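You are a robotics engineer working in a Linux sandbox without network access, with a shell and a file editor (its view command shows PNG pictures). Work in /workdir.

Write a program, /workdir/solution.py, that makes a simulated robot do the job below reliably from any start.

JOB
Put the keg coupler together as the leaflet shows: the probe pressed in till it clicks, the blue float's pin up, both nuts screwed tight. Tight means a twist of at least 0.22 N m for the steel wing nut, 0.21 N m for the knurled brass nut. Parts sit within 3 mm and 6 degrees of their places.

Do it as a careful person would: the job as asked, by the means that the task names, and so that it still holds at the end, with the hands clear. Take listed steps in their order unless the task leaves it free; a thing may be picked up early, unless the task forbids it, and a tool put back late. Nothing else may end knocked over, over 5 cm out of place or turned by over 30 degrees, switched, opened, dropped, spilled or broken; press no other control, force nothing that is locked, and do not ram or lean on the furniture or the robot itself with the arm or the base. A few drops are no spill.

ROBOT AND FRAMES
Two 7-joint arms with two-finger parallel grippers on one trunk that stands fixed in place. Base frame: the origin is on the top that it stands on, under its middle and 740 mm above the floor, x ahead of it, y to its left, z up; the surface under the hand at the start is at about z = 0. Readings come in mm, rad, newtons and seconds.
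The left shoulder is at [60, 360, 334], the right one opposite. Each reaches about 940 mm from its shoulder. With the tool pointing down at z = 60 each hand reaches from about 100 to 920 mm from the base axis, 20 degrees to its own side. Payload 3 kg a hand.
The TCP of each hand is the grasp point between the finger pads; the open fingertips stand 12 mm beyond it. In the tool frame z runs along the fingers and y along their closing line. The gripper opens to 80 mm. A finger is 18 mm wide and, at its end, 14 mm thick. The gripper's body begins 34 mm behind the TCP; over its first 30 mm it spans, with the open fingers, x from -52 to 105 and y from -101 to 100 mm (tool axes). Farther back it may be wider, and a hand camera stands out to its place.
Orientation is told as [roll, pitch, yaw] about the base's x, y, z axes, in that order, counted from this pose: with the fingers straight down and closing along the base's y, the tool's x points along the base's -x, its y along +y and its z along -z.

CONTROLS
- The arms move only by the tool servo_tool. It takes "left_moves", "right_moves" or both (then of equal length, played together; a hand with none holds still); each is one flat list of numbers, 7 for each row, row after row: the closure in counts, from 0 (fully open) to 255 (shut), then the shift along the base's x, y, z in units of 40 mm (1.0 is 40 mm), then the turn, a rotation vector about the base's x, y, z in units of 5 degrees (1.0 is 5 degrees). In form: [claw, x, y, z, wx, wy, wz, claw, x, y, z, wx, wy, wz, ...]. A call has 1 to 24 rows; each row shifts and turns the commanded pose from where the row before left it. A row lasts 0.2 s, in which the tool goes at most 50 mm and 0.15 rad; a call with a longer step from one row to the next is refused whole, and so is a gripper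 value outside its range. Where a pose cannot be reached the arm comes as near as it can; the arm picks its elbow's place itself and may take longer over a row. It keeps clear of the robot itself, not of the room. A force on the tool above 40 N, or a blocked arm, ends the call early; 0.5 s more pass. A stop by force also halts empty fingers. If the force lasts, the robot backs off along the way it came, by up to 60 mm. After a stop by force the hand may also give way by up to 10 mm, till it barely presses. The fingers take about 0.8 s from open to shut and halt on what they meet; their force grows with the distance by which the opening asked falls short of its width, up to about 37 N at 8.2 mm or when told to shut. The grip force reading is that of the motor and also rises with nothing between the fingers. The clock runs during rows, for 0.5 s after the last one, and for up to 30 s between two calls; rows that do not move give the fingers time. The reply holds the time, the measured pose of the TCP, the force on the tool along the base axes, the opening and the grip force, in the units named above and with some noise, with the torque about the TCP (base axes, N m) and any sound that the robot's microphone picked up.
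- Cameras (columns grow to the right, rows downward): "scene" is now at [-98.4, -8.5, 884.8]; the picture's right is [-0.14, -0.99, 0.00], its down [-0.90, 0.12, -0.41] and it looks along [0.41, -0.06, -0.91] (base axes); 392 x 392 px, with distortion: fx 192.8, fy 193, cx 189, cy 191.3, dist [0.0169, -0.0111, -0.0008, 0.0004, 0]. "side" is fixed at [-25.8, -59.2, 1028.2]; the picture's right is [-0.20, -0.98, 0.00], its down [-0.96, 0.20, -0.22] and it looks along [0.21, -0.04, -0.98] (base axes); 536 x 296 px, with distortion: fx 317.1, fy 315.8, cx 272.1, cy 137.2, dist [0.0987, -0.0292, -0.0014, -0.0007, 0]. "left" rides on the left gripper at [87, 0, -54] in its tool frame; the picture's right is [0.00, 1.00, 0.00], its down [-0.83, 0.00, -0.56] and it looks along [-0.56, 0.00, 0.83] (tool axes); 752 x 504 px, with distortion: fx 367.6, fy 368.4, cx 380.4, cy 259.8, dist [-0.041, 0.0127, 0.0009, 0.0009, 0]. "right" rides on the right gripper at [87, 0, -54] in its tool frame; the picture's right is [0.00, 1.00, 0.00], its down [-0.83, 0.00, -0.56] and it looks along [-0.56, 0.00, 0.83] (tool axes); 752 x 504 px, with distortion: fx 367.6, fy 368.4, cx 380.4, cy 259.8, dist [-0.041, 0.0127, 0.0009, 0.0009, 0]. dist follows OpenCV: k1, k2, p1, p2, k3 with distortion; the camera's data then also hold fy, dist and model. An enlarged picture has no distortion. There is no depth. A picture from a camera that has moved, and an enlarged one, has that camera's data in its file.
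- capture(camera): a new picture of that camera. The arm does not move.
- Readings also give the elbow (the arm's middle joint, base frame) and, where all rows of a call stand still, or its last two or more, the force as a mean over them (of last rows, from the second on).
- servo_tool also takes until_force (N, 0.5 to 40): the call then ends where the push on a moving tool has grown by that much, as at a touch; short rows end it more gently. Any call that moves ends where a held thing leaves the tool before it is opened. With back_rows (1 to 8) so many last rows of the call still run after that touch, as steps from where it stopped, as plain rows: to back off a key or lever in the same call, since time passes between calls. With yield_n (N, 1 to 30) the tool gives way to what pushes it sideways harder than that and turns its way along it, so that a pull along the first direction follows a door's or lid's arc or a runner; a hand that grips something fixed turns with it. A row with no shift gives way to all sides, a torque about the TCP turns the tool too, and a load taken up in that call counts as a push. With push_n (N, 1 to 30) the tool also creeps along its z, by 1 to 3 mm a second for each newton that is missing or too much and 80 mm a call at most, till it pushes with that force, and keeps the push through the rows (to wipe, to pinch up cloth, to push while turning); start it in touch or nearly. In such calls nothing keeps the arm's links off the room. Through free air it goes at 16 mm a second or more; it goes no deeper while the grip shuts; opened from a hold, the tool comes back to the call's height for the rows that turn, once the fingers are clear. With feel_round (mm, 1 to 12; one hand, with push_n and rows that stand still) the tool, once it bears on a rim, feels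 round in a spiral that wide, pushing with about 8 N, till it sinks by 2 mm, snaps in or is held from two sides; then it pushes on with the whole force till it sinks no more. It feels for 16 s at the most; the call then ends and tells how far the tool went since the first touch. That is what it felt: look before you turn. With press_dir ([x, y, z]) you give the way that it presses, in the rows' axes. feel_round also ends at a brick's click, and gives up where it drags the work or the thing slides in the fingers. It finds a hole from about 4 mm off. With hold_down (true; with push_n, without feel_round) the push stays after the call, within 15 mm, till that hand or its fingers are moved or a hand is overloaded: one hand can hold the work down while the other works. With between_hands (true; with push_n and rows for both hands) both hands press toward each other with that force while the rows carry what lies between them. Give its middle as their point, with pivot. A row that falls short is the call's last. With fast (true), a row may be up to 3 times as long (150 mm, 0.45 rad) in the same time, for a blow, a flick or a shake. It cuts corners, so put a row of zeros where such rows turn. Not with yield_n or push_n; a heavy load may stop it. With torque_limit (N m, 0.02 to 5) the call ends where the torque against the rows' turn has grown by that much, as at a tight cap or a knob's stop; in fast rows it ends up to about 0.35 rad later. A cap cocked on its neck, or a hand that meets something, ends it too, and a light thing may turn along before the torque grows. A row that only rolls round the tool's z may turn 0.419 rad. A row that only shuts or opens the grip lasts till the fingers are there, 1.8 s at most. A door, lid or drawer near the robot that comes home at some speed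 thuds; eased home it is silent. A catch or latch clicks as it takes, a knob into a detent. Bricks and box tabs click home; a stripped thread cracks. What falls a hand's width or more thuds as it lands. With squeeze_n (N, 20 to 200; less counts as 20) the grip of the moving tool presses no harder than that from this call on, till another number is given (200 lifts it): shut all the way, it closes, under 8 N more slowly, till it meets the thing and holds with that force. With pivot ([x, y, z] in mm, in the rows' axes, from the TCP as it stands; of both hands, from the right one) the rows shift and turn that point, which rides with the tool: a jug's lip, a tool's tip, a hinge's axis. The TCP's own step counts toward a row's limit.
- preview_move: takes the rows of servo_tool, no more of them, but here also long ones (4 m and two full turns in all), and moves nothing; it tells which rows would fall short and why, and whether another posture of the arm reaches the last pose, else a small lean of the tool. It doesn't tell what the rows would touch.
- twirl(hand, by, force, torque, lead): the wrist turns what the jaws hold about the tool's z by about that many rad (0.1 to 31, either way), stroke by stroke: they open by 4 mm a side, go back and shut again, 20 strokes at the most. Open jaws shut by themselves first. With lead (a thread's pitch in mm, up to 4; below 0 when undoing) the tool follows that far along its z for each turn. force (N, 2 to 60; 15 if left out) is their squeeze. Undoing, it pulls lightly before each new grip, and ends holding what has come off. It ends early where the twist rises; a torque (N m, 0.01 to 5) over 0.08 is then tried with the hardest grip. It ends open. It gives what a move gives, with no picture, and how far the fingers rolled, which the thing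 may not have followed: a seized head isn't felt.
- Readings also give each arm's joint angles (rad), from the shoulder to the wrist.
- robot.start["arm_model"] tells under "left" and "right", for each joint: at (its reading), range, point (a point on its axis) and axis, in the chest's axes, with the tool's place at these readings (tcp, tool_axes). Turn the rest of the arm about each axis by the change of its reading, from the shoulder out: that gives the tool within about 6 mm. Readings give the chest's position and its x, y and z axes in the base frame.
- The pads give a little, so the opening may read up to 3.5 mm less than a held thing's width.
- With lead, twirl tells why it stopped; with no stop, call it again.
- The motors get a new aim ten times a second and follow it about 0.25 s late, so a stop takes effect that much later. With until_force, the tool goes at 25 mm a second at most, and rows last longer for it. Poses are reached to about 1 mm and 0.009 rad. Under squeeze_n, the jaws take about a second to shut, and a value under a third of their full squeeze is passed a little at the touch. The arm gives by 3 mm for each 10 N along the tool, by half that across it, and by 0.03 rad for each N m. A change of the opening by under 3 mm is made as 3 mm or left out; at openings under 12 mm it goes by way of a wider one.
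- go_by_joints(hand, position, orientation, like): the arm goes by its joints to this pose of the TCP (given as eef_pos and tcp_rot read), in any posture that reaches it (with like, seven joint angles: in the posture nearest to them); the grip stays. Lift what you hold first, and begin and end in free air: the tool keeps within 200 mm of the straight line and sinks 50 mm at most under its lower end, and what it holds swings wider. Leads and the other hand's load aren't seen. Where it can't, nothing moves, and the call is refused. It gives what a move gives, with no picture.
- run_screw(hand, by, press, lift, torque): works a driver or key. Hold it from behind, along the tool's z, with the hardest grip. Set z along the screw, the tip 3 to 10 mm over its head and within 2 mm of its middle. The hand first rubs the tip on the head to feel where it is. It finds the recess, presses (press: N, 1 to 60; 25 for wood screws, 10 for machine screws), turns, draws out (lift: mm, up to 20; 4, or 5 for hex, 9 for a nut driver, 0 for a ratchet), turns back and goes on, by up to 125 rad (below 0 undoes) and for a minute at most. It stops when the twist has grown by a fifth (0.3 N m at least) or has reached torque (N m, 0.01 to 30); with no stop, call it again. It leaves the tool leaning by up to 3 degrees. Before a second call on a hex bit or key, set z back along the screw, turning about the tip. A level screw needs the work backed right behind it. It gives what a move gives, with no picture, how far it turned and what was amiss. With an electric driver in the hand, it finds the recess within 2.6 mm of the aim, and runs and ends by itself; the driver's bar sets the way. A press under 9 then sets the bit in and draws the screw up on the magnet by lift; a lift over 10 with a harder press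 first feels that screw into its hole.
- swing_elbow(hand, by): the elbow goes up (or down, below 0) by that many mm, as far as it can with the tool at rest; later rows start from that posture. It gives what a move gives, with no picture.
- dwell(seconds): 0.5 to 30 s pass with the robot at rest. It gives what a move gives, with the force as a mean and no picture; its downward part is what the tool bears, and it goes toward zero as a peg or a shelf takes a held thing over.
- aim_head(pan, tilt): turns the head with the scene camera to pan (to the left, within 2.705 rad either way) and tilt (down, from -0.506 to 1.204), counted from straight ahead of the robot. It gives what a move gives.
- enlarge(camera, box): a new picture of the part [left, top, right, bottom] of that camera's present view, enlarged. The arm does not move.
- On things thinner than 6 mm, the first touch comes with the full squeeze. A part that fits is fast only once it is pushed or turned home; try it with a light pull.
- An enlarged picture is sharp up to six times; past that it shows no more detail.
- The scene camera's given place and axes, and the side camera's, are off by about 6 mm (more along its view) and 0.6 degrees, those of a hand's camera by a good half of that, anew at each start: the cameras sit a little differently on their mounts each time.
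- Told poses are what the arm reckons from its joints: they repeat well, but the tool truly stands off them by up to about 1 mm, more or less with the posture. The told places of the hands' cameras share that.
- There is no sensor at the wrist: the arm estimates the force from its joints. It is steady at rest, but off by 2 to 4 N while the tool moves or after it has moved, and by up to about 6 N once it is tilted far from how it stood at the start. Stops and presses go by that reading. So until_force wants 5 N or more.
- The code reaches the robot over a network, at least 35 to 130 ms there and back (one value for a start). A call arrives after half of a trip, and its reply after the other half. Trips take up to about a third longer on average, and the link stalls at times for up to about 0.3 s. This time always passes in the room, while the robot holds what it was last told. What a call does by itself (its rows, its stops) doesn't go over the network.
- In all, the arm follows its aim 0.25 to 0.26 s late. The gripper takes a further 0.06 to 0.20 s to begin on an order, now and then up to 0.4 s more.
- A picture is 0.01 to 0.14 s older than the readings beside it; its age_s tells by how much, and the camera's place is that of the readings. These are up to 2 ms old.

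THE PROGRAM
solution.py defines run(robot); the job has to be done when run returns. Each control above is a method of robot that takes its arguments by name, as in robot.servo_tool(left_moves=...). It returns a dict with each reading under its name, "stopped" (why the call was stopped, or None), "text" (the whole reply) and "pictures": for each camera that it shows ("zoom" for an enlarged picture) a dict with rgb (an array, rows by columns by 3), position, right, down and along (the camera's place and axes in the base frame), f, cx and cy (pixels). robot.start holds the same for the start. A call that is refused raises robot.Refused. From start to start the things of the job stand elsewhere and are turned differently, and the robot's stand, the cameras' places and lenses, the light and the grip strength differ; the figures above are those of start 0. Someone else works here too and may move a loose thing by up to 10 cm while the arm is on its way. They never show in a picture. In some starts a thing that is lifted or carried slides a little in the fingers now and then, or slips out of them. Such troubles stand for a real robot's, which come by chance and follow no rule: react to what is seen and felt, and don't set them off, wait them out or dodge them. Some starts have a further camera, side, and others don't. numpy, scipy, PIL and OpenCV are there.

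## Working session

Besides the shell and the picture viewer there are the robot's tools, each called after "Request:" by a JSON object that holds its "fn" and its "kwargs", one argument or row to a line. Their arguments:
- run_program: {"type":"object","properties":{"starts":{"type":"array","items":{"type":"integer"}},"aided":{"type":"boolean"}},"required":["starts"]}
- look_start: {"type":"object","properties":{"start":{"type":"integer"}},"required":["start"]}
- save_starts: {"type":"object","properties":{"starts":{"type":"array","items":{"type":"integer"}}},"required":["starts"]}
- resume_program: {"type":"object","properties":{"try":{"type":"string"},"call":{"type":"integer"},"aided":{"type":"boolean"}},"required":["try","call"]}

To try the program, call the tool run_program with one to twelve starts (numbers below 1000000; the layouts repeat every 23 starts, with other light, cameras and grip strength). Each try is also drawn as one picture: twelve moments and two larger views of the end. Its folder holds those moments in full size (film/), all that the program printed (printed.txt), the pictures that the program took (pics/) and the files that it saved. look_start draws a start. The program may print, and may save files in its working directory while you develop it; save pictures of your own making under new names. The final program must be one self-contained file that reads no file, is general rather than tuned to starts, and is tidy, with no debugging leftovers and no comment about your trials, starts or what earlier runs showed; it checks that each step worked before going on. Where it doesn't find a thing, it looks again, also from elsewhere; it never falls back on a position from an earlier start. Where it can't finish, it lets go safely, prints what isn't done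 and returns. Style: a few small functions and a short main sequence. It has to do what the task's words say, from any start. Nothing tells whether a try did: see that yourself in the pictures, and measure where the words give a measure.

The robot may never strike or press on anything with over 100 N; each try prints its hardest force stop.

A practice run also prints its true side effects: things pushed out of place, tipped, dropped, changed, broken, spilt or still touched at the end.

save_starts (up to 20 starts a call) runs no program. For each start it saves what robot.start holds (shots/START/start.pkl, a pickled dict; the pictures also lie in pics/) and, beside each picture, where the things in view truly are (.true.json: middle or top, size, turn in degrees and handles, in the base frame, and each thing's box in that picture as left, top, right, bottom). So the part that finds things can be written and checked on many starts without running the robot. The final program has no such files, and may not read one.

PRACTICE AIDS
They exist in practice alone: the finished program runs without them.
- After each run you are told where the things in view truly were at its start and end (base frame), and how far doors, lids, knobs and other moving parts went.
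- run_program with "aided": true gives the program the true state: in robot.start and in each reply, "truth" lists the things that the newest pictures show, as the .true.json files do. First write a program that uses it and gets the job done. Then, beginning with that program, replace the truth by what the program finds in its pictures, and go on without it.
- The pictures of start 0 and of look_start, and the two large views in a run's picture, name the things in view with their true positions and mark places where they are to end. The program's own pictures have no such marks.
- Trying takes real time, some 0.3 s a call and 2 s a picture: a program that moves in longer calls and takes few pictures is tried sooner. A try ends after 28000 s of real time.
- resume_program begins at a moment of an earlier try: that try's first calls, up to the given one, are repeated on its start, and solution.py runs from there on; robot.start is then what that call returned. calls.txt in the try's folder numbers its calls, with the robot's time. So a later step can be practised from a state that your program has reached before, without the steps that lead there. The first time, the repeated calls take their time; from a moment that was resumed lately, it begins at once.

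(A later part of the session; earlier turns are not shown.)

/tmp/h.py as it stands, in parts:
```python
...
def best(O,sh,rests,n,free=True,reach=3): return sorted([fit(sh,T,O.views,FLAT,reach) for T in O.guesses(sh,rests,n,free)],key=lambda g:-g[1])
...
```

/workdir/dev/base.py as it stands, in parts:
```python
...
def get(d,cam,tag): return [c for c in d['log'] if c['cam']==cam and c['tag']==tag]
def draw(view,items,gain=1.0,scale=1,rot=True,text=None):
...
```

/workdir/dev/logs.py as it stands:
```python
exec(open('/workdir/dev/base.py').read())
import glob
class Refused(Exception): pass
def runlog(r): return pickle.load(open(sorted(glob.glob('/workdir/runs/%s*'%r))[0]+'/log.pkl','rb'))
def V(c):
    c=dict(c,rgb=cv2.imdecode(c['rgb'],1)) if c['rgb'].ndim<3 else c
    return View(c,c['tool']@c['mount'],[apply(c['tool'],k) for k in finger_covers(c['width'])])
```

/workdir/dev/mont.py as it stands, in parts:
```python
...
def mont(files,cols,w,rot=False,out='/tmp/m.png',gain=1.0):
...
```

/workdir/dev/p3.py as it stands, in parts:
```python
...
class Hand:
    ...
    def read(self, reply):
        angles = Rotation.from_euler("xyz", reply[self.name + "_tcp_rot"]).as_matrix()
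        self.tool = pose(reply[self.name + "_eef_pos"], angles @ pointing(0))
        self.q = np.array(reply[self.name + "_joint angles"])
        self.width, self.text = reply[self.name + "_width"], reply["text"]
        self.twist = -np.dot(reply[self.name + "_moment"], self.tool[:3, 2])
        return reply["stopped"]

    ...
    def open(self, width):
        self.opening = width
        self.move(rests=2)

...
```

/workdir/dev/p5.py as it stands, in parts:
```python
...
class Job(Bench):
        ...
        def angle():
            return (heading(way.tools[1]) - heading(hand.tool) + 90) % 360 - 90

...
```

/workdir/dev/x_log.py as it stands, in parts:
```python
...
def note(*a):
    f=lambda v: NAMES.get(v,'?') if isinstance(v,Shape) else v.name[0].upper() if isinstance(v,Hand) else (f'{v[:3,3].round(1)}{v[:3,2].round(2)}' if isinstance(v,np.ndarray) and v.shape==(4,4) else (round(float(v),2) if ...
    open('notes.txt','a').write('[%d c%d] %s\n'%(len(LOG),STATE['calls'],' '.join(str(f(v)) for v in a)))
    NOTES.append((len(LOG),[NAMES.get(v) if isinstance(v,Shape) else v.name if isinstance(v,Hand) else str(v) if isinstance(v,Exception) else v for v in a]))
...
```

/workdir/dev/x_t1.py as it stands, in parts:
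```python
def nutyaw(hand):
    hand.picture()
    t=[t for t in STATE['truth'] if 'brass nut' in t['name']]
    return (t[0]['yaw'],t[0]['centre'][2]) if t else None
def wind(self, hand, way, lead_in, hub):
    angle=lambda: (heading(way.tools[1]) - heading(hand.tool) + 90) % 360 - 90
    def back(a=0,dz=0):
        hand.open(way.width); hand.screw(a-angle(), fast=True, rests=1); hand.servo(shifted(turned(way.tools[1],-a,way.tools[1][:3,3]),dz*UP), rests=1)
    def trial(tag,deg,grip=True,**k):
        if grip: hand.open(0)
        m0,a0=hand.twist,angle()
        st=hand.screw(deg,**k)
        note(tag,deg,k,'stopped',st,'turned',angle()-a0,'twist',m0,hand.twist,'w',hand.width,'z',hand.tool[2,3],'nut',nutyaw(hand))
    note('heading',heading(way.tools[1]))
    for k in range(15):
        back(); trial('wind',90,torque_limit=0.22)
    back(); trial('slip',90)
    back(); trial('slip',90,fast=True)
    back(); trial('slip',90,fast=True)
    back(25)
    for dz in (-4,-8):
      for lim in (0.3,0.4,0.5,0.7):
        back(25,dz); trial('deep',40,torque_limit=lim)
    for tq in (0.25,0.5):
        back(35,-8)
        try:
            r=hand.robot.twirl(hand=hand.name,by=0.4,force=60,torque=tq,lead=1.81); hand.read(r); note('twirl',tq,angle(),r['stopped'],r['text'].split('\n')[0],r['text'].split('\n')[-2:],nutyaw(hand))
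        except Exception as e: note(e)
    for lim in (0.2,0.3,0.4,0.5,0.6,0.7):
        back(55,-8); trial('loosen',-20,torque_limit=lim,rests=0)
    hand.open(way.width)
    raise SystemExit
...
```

```bash
cd /workdir/runs; d=$(ls -d 032*); echo $d; cut -c1-420 $d/notes.txt
```

```text
032_start8
[0 c0] STEP tighten BRASS_NUT t 0
[0 c2] plan tighten L 10.9 [ 330.1 -110.3  105. ][ 0.  0. -1.] w 44 t 90
[0 c7] heading 120.0
[1 c13] wind 90 {'torque_limit': 0.22} stopped True turned 42.0 twist 0.02 0.06 w 29.7 z 104.6 nut (-117.0, 97.0)
[2 c19] wind 90 {'torque_limit': 0.22} stopped True turned 8.31 twist -0.04 0.25 w 30.4 z 104.8 nut (-126.0, 97.0)
[3 c25] wind 90 {'torque_limit': 0.22} stopped False turned 90.07 twist 0.09 0.1 w 30.4 z 105.3 nut (144.0, 96.0)
[4 c31] wind 90 {'torque_limit': 0.22} stopped False turned 89.95 twist 0.17 0.15 w 30.4 z 104.4 nut (54.0, 96.0)
[5 c37] wind 90 {'torque_limit': 0.22} stopped False turned 89.9 twist 0.01 0.12 w 30.4 z 104.8 nut (-36.0, 95.0)
[6 c43] wind 90 {'torque_limit': 0.22} stopped False turned 90.24 twist 0.07 0.14 w 30.4 z 104.2 nut (-126.0, 95.0)
[7 c49] wind 90 {'torque_limit': 0.22} stopped False turned 90.07 twist 0.09 0.03 w 30.2 z 104.6 nut (144.0, 95.0)
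[8 c55] wind 90 {'torque_limit': 0.22} stopped True turned 14.38 twist -0.08 0.1 w 30.2 z 104.6 nut (129.0, 95.0)
[9 c61] wind 90 {'torque_limit': 0.22} stopped False turned 89.9 twist 0.15 0.13 w 30.1 z 104.8 nut (39.0, 94.0)
[10 c67] wind 90 {'torque_limit': 0.22} stopped True turned 36.27 twist -0.06 0.03 w 30.1 z 104.0 nut (3.0, 94.0)
[11 c73] wind 90 {'torque_limit': 0.22} stopped False turned 90.18 twist 0.09 0.11 w 30.4 z 104.6 nut (-87.0, 93.0)
[12 c79] wind 90 {'torque_limit': 0.22} stopped False turned 89.9 twist 0.17 -0.13 w 30.4 z 104.5 nut (-177.0, 93.0)
[13 c85] wind 90 {'torque_limit': 0.22} stopped False turned 89.95 twist 0.03 -0.04 w 30.2 z 105.1 nut (94.0, 93.0)
[14 c91] wind 90 {'torque_limit': 0.22} stopped False turned 90.24 twist 0.11 -0.08 w 30.2 z 104.7 nut (4.0, 92.0)
[15 c97] wind 90 {'torque_limit': 0.22} stopped False turned 90.01 twist 0.08 -0.08 w 29.5 z 104.2 nut (-77.0, 92.0)
[16 c103] slip 90 {} stopped False turned 89.73 twist 0.14 0.05 w 30.4 z 105.0 nut (-85.0, 92.0)
[17 c109] slip 90 {'fast': True} stopped False turned 90.53 twist 0.04 0.03 w 30.4 z 105.0 nut (-86.0, 92.0)
[17 c114] EVENT move<screw<trial stopped in row 5 (left hand): the force on the tool passed its limit at 40 N (the readings are from after the stop); the commanded pose is now the measured one
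[17 c114] TROUBLE stopped in row 5 (left hand): the force on the tool passed its limit at 40 N (the readings are from after the stop); the commanded pose is now the measured one
[17 c114] RETRY tighten BRASS_NUT t 1043.0
[19 c126] sits fit BRASS_NUT [ 330.2 -110.1   82.6][0. 0. 1.] d[-0. -0. -0.] v2 0.5 p0.60 err[ 0.2 -0.1  0.4] tilt0
[19 c126] plan tighten L 13.13 [ 330.1 -110.3  105. ][ 0.  0. -1.] w 44 t 60
[19 c131] heading 110.0
[20 c137] wind 90 {'torque_limit': 0.22} stopped True turned 1.83 twist 0.03 0.05 w 29.7 z 104.9 nut (-86.0, 92.0)
[21 c143] wind 90 {'torque_limit': 0.22} stopped True turned 1.32 twist 0.1 0.19 w 29.7 z 104.9 nut (-86.0, 92.0)
[22 c149] wind 90 {'torque_limit': 0.22} stopped True turned 1.89 twist -0.07 0.16 w 29.7 z 104.9 nut (-86.0, 92.0)
[23 c155] wind 90 {'torque_limit': 0.22} stopped True turned 1.6 twist -0.0 0.15 w 29.7 z 104.8 nut (-87.0, 92.0)
[24 c161] wind 90 {'torque_limit': 0.22} stopped True turned 1.95 twist 0.19 0.19 w 29.7 z 104.7 nut (-87.0, 92.0)
[25 c167] wind 90 {'torque_limit': 0.22} stopped True turned 1.89 twist -0.15 0.06 w 29.7 z 105.6 nut (-87.0, 92.0)
[26 c173] wind 90 {'torque_limit': 0.22} stopped True turned 1.78 twist 0.04 0.02 w 29.7 z 105.5 nut (-87.0, 92.0)
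[27 c179] wind 90 {'torque_limit': 0.22} stopped True turned 1.38 twist 0.02 0.14 w 29.7 z 105.5 nut (-87.0, 92.0)
[28 c185] wind 90 {'torque_limit': 0.22} stopped True turned 1.78 twist -0.01 -0.15 w 29.7 z 105.5 nut (-87.0, 92.0)
[29 c191] wind 90 {'torque_limit': 0.22} stopped True turned 1.83 twist -0.12 0.03 w 29.7 z 105.3 nut (-87.0, 92.0)
[30 c197] wind 90 {'torque_limit': 0.22} stopped True turned 2.01 twist -0.13 0.02 w 29.7 z 105.1 nut (-87.0, 92.0)
[31 c203] wind 90 {'torque_limit': 0.22} stopped True turned 2.29 twist 0.04 -0.08 w 29.7 z 104.8 nut (-87.0, 92.0)
[32 c209] wind 90 {'torque_limit': 0.22} stopped True turned 2.81 twist -0.2 0.29 w 29.7 z 105.0 nut (-87.0, 92.0)
[33 c215] wind 90 {'torque_limit': 0.22} stopped True turned 2.18 twist -0.07 0.11 w 29.7 z 104.9 nut (-87.0, 92.0)
[34 c221] wind 90 {'torque_limit': 0.22} stopped True turned 2.12 twist -0.03 -0.11 w 29.7 z 104.8 nut (-87.0, 92.0)
[35 c227] slip 90 {} stopped False turned 89.32 twist -0.25 0.48 w 29.9 z 104.9 nut (-88.0, 92.0)
[36 c233] slip 90 {'fast': True} stopped False turned 89.9 twist -0.09 0.3 w 29.9 z 105.3 nut (-88.0, 92.0)
[37 c239] slip 90 {'fast': True} stopped False turned 89.44 twist -0.15 0.31 w 29.9 z 104.4 nut (-88.0, 92.0)
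[38 c248] deep 40 {'torque_limit': 0.3} stopped True turned 10.6 twist -0.07 0.03 w 29.9 z 101.3 nut (-88.0, 92.0)
[39 c254] deep 40 {'torque_limit': 0.4} stopped False turned 39.19 twist 0.11 0.22 w 29.7 z 102.2 nut (-88.0, 92.0)
[40 c260] deep 40 {'torque_limit': 0.5} stopped False turned 39.48 twist -0.01 0.19 w 29.9 z 101.7 nut (-89.0, 92.0)
[41 c266] deep 40 {'torque_limit': 0.7} stopped False turned 39.42 twist 0.08 0.19 w 29.9 z 101.4 nut (-89.0, 92.0)
[42 c272] deep 40 {'torque_limit': 0.3} stopped True turned 11.46 twist -0.01 0.25 w 29.9 z 97.0 nut (-89.0, 92.0)
[43 c278] deep 40 {'torque_limit': 0.4} stopped True turned 11.75 twist -0.17 0.01 w 29.9 z 97.1 nut (-89.0, 92.0)
[44 c284] deep 40 {'torque_limit': 0.5} stopped False turned 39.76 twist 0.17 0.25 w 29.9 z 97.0 nut (-90.0, 92.0)
[45 c290] deep 40 {'torque_limit': 0.7} stopped False turned 39.82 twist 0.03 0.39 w 29.9 z 96.8 nut (-90.0, 92.0)
[45 c294] EVENT wind<tighten<attempt fingers rolled: 0.0 | strokes: 2
[46 c295] twirl 0.25 38.92 the twist at the wrist rose to the torque asked for time_s: 1262.4 ['strokes: 2', 'stopped: the twist at the wrist rose to the torque asked for'] (-90.0, 92.0)
[46 c299] EVENT wind<tighten<attempt fingers rolled: 0.401 | strokes: 1
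[47 c300] twirl 0.5 57.6 None time_s: 1271.5 ['fingers rolled: 0.401', 'strokes: 1'] (-90.0, 92.0)
[48 c306] loosen -20 {'torque_limit': 0.2, 'rests': 0} stopped True turned -0.52 twist 0.15 0.03 w 30.4 z 97.1 nut (-90.0, 92.0)
[49 c312] loosen -20 {'torque_limit': 0.3, 'rests': 0} stopped False turned -20.23 twist -0.03 0.12 w 29.9 z 96.9 nut (-90.0, 92.0)
[50 c318] loosen -20 {'torque_limit': 0.4, 'rests': 0} stopped False turned -19.88 twist 0.03 0.12 w 29.9 z 96.7 nut (-90.0, 92.0)
[51 c324] loosen -20 {'torque_limit': 0.5, 'rests': 0} stopped False turned -20.28 twist 0.04 -0.07 w 29.9 z 97.2 nut (-89.0, 92.0)
[52 c330] loosen -20 {'torque_limit': 0.6, 'rests': 0} stopped False turned -20.0 twist 0.11 0.08 w 29.7 z 96.3 nut (-89.0, 92.0)
[53 c336] loosen -20 {'torque_limit': 0.7, 'rests': 0} stopped False turned -20.28 twist 0.12 0.18 w 29.9 z 96.7 nut (-89.0, 92.0)
[53 c337] END real 659.42 cpu 13.41 robot 1312.6 {'servo_tool': [276.0, 550.0], 'go_by_joints': [6.0, 8.0], 'capture': [51.0, 59.0], 'enlarge': [2.0, 2.0], 'twirl': [2.0, 29.0]}
```

```bash
cd /workdir/dev; python3 - <<'EOF'
s=open('x_t1.py').read()
a=s.index("    note('heading'"); b=s.index("    hand.open(way.width)\n    raise")
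s=s[:a]+'''    def tw(tq,by=0.5,dz=0):
        back(30,dz)
        r=hand.robot.twirl(hand=hand.name,by=by,force=60,torque=tq,lead=1.81); hand.read(r); note('twirl',tq,'dz',dz,angle()-30,r['stopped'],hand.width,nutyaw(hand))
    for tq in (0.1,0.1,0.15): tw(tq)
    total=0
    y=nutyaw(hand)[0]; left=3*360-((-71-y)%360)-2
    while left>0:
        back(); trial('wind',min(90,left),torque_limit=0.7); left-=90
    for tq in (0.1,0.15,0.2,0.22,0.25,0.28,0.31,0.34,0.28,0.25): tw(tq)
    for tq in (0.28,0.31,0.34,0.37,0.31): tw(tq,dz=-8)
'''+s[b:]
open('x_t1.py','w').write(s)
EOF
./res 030_start8 513 tighten BRASS_NUT x_t1.py
```

```text
(no output)
```

Request:
{"fn": "resume_program", "kwargs": {
  "try": "030_start8",
  "call": 513,
  "aided": true
}}

```text
start 8: the program ran to its end; ended at 1261 s after 171 calls; force stops 0; side effects: none; picture: runs/033_start8/film.png
truly, at the start (base frame, mm): black seal middle [199.0, 127.0, 28.0], turned 72.0 degrees; steel hose tail middle [359.0, -299.0, 43.0], turned 119.0 degrees; red gas valve middle [378.0, -9.0, 18.0], turned -157.0 degrees; brass hose tail middle [383.0, -343.0, 39.0], turned 119.0 degrees; steel probe middle [387.0, 104.0, 13.0], turned 114.0 degrees; steel wing nut middle [433.0, -77.0, 10.0], turned -12.0 degrees; knurled brass nut middle [201.0, -109.0, 10.0], turned -119.0 degrees; leaflet middle [593.0, -257.0, 133.0], turned -91.0 degrees; black linen tray middle [440.0, -660.0, 18.0], turned -90.0 degrees; gas parts holder middle [359.0, -299.0, 17.0], turned -61.0 degrees
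truly, at the end (base frame, mm): steel hose tail middle [330.0, -49.0, 144.0], turned 139.0 degrees; brass hose tail middle [330.0, -111.0, 109.0], turned 67.0 degrees; steel probe middle [330.0, -50.0, 82.0], turned 114.0 degrees; steel wing nut middle [330.0, -50.0, 126.0], turned -61.0 degrees; knurled brass nut middle [330.0, -110.0, 92.0], turned -88.0 degrees; gas parts holder middle [359.0, -299.0, 17.0], turned -61.0 degrees; leaflet middle [593.0, -257.0, 133.0], turned -91.0 degrees; beer parts holder middle [215.0, 175.0, 16.0], turned -108.0 degrees
```

```bash
cd /workdir/runs; d=$(ls -d 033*); echo $d; cut -c1-220 $d/notes.txt | grep -v "EVENT wind"; grep "EVENT wind" $d/notes.txt | cut -c1-120
```

```text
033_start8
[0 c0] STEP tighten BRASS_NUT t 0
[0 c2] plan tighten L 10.9 [ 330.1 -110.3  105. ][ 0.  0. -1.] w 44 t 90
[0 c11] EVENT tw<wind<tighten fingers rolled: 0.506 | strokes: 1
[1 c12] twirl 0.1 dz 0 28.43 None 46.1 (-101.0, 97.0)
[1 c16] EVENT tw<wind<tighten fingers rolled: 0.506 | strokes: 1
[2 c17] twirl 0.1 dz 0 28.37 None 47.0 (-129.0, 97.0)
[2 c21] EVENT tw<wind<tighten fingers rolled: 0.506 | strokes: 1
[3 c22] twirl 0.15 dz 0 29.0 None 47.2 (-158.0, 97.0)
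[5 c29] wind 90 {'torque_limit': 0.7} stopped False turned 89.84 twist 0.05 0.01 w 30.2 z 104.0 nut (112.0, 96.0)
[6 c35] wind 90 {'torque_limit': 0.7} stopped False turned 90.53 twist 0.05 0.15 w 30.2 z 104.7 nut (21.0, 96.0)
[7 c41] wind 90 {'torque_limit': 0.7} stopped False turned 90.24 twist 0.01 -0.03 w 30.2 z 104.0 nut (-69.0, 95.0)
[8 c47] wind 90 {'torque_limit': 0.7} stopped False turned 89.67 twist 0.06 -0.03 w 30.2 z 104.7 nut (-159.0, 95.0)
[9 c53] wind 90 {'torque_limit': 0.7} stopped False turned 90.07 twist 0.18 0.17 w 30.2 z 104.0 nut (111.0, 94.0)
[10 c59] wind 90 {'torque_limit': 0.7} stopped False turned 89.55 twist 0.2 -0.03 w 30.1 z 104.8 nut (21.0, 94.0)
[11 c65] wind 90 {'torque_limit': 0.7} stopped False turned 90.13 twist 0.16 -0.03 w 30.1 z 105.0 nut (-69.0, 94.0)
[12 c71] wind 90 {'torque_limit': 0.7} stopped False turned 90.01 twist 0.14 0.2 w 30.1 z 104.7 nut (-160.0, 93.0)
[13 c77] wind 90 {'torque_limit': 0.7} stopped False turned 90.24 twist -0.04 0.06 w 29.7 z 104.8 nut (106.0, 93.0)
[14 c83] wind 90 {'torque_limit': 0.7} stopped False turned 90.41 twist 0.14 0.0 w 29.5 z 104.9 nut (16.0, 92.0)
[15 c89] wind 90 {'torque_limit': 0.7} stopped False turned 89.78 twist 0.17 0.13 w 29.7 z 104.7 nut (-73.0, 92.0)
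[16 c95] wind 1.0 {'torque_limit': 0.7} stopped False turned 0.8 twist 0.05 0.06 w 29.7 z 105.4 nut (-75.0, 92.0)
[16 c99] EVENT tw<wind<tighten fingers rolled: 0.017 | strokes: 2
[17 c100] twirl 0.1 dz 0 0.87 the twist at the wrist rose to the torque asked for 45.7 (-76.0, 92.0)
[17 c104] EVENT tw<wind<tighten fingers rolled: 0.017 | strokes: 2
[18 c105] twirl 0.15 dz 0 4.82 the twist at the wrist rose to the torque asked for 45.7 (-80.0, 92.0)
[18 c109] EVENT tw<wind<tighten fingers rolled: 0.035 | strokes: 2
[19 c110] twirl 0.2 dz 0 7.29 the twist at the wrist rose to the torque asked for 46.6 (-83.0, 92.0)
[19 c114] EVENT tw<wind<tighten fingers rolled: 0.035 | strokes: 2
[20 c115] twirl 0.22 dz 0 8.43 the twist at the wrist rose to the torque asked for 46.6 (-84.0, 92.0)
[20 c119] EVENT tw<wind<tighten fingers rolled: 0.035 | strokes: 2
[21 c120] twirl 0.25 dz 0 9.81 the twist at the wrist rose to the torque asked for 46.6 (-84.0, 92.0)
[21 c124] EVENT tw<wind<tighten fingers rolled: 0.175 | strokes: 2
[22 c125] twirl 0.28 dz 0 10.78 the twist at the wrist rose to the torque asked for 46.6 (-85.0, 92.0)
[22 c129] EVENT tw<wind<tighten fingers rolled: 0.175 | strokes: 2
[23 c130] twirl 0.31 dz 0 11.53 the twist at the wrist rose to the torque asked for 46.6 (-85.0, 92.0)
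[23 c134] EVENT tw<wind<tighten fingers rolled: 0.175 | strokes: 2
[24 c135] twirl 0.34 dz 0 13.02 the twist at the wrist rose to the torque asked for 46.8 (-86.0, 92.0)
[24 c139] EVENT tw<wind<tighten fingers rolled: 0.192 | strokes: 2
[25 c140] twirl 0.28 dz 0 12.5 the twist at the wrist rose to the torque asked for 46.6 (-86.0, 92.0)
[25 c144] EVENT tw<wind<tighten fingers rolled: 0.192 | strokes: 2
[26 c145] twirl 0.25 dz 0 11.93 the twist at the wrist rose to the torque asked for 46.6 (-86.0, 92.0)
[26 c149] EVENT tw<wind<tighten fingers rolled: 0.175 | strokes: 2
[27 c150] twirl 0.28 dz -8 14.91 the twist at the wrist rose to the torque asked for 47.0 (-87.0, 92.0)
[27 c154] EVENT tw<wind<tighten fingers rolled: 0.506 | strokes: 2
[28 c155] twirl 0.31 dz -8 33.59 None 47.3 (-87.0, 92.0)
[28 c159] EVENT tw<wind<tighten fingers rolled: 0.506 | strokes: 2
[29 c160] twirl 0.34 dz -8 39.2 None 47.0 (-88.0, 92.0)
[29 c164] EVENT tw<wind<tighten fingers rolled: 0.506 | strokes: 1
[30 c165] twirl 0.37 dz -8 28.66 None 47.5 (-88.0, 92.0)
[30 c169] EVENT tw<wind<tighten fingers rolled: 0.506 | strokes: 1
[31 c170] twirl 0.31 dz -8 28.26 None 47.5 (-88.0, 92.0)
[31 c171] END real 569.3 cpu 5.51 robot 1260.9 {'servo_tool': [120.0, 201.0], 'go_by_joints': [2.0, 2.0], 'twirl': [18.0, 331.0], 'capture': [31.0, 31.0]}
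```

```bash
cd /workdir/dev; cat > /tmp/s.py <<'EOF'
exec(open('/workdir/dev/logs.py').read())
ims=[]
for r,idx in (('030_start2',[67,84,83]),('030_start7',[105,0,6])):
    log=runlog(r)['log']
    for i in idx:
        c=log[i]; best={}
        for n,T,sh,who in c.get('fits',[]):
            if n not in best or sh>=best[n][1] or who=='sits': best[n]=(T,sh)
        ims.append(draw(V(c),[(eval(n),T) for n,(T,_) in best.items()],1.2,text=r+' %d'%i))
mont(ims,3,600)
EOF
OMP_NUM_THREADS=1 python3 /tmp/s.py
```

```text
(no output)
```

View /tmp/m.png

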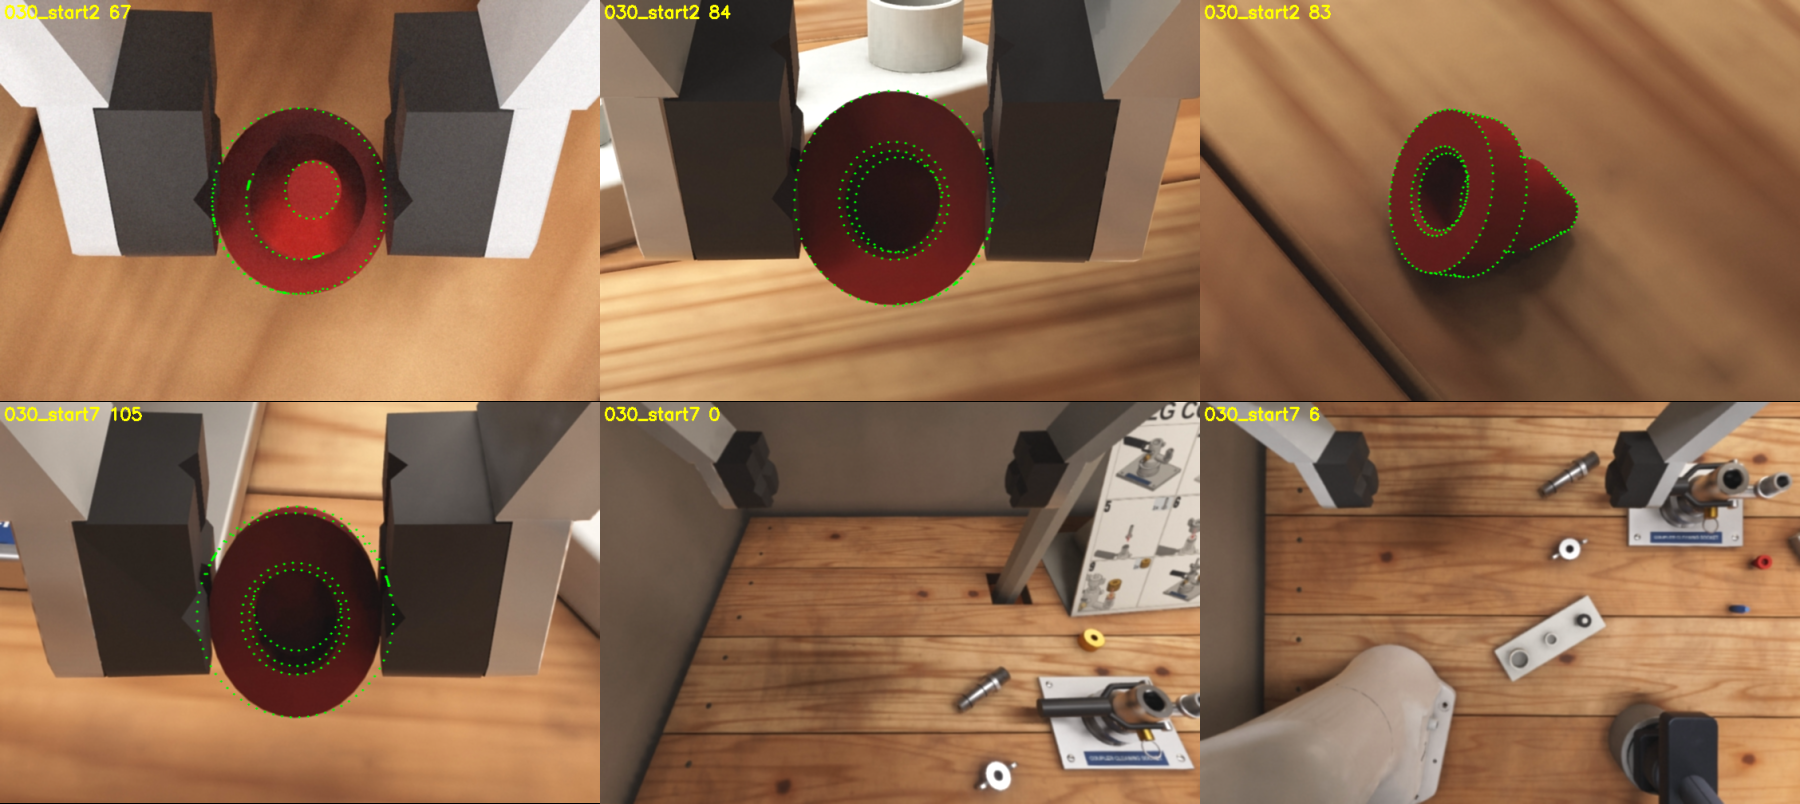

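```bash
cd /workdir/dev; cp p2.py old/p2_030.py; cp p2b.py old/p2b_030.py; cp p3.py old/p3_030.py; cp p4.py old/p4_030.py; cp p5.py old/p5_030.py; cat ed.py mk; cd ../runs; grep -h "travel" 030_*/moves.txt | tr -d '[],' | awk '{w=substr($9,2)+0; if (w<32 && w>5) print int($8/50)*50}' | sort -n | uniq -c; grep -h "WING_NUT" 027_start11/notes.txt | grep -E "tilt(1[0-9][0-9]|[6-9][0-9])" | cut -c1-170 | head -12
```

```text
def sub(f,*pairs):
    f='/workdir/dev/'+f; s=open(f).read()
    for a,b in pairs:
        assert s.count(a)==1,(f,a,s.count(a))
        s=s.replace(a,b)
    open(f,'w').write(s)
def between(f,a,b,new):
    f='/workdir/dev/'+f; s=open(f).read(); i=s.index(a); j=s.index(b,i) if b else len(s)
    open(f,'w').write(s[:i]+new+s[j:])
#!/bin/sh
cd /workdir/dev; cat p1.py p2.py p2b.py p3.py p4.py p5.py "$@" > /workdir/solution.py; python3 -m pyflakes /workdir/solution.py 2>/dev/null; python3 -m py_compile /workdir/solution.py
     31 50
     40 100
     99 150
     50 200
     23 250
     16 300
     23 350
     23 400
      9 450
      5 500
      4 550
     23 600
      2 650
[85 c331] find_part loc WING_NUT [288.3  91.4  -0.3][0. 0. 1.] d[ 0.3 -1.9  0. ] v1 0.28 p0.85 err[ 0.3 -1.6 -1.6] tilt180
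[86 c332] find_part loc WING_NUT [289.7  18.6   8.3][0. 0. 1.] d[2.  0.1 0. ] v1 0.12 p0.92 err[  1.7 -74.4   7. ] tilt180
[87 c333] find_part loc WING_NUT [288.6  92.3  19.8][ 0. -0. -1.] d[ 0.3  1.1 -0. ] v1 0.38 p0.84 err[ 0.6 -0.7  1. ] tilt180
[88 c334] find_part loc WING_NUT [ 285.3 -121.9   24.6][ 0. -0. -1.] d[ 1.3  0.9 -0. ] v1 0.11 p0.90 err[  -2.7 -214.9    5.8] tilt180
[89 c335] find_part loc WING_NUT [304.7 -56.8   8. ][0. 0. 1.] d[-0.4  1.9 -0. ] v1 0.18 p0.84 err[  16.7 -149.8    6.8] tilt180
[90 c336] find_part loc WING_NUT [301.9 -40.6   7.7][0. 0. 1.] d[-1.1  1.9  0. ] v1 0.13 p0.56 err[  13.9 -133.6    6.4] tilt180
[105 c359] find_part loc WING_NUT [289.5  92.1   1. ][0. 0. 1.] d[ 2.5 -0.6  0. ] v1 0.32 p0.90 err[ 1.5 -0.9 -0.2] tilt180
[106 c360] find_part loc WING_NUT [283.6   5.5   7.7][0. 0. 1.] d[ 0.2 -0.2  0. ] v1 0.15 p0.94 err[ -4.4 -87.5   6.5] tilt180
[107 c361] find_part loc WING_NUT [289.   92.3  21.2][ 0. -0. -1.] d[0.5 0.7 0. ] v1 0.48 p0.92 err[ 1.  -0.7  2.4] tilt180
[111 c370] take loc WING_NUT [287.1  93.4  21.1][ 0. -0. -1.] d[-1.9  1.1 -0. ] v1 0.4 p0.96 err[-0.9  0.4  2.4] tilt180
[112 c377] grip WING_NUT R [ 6.2 -0.   1.6][-0.78 -0.    0.62] d[0.1 0.  0.1] bias 0.22 w 29.0 [0.49] err[-0.4  0.3  2. ] tilt179
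[117 c409] find_part loc WING_NUT [427.  174.4  -0.7][0. 0. 1.] d[2.  1.2 0. ] v1 0.2 p0.71 err[ 3.  -0.6 -7. ] tilt90
```

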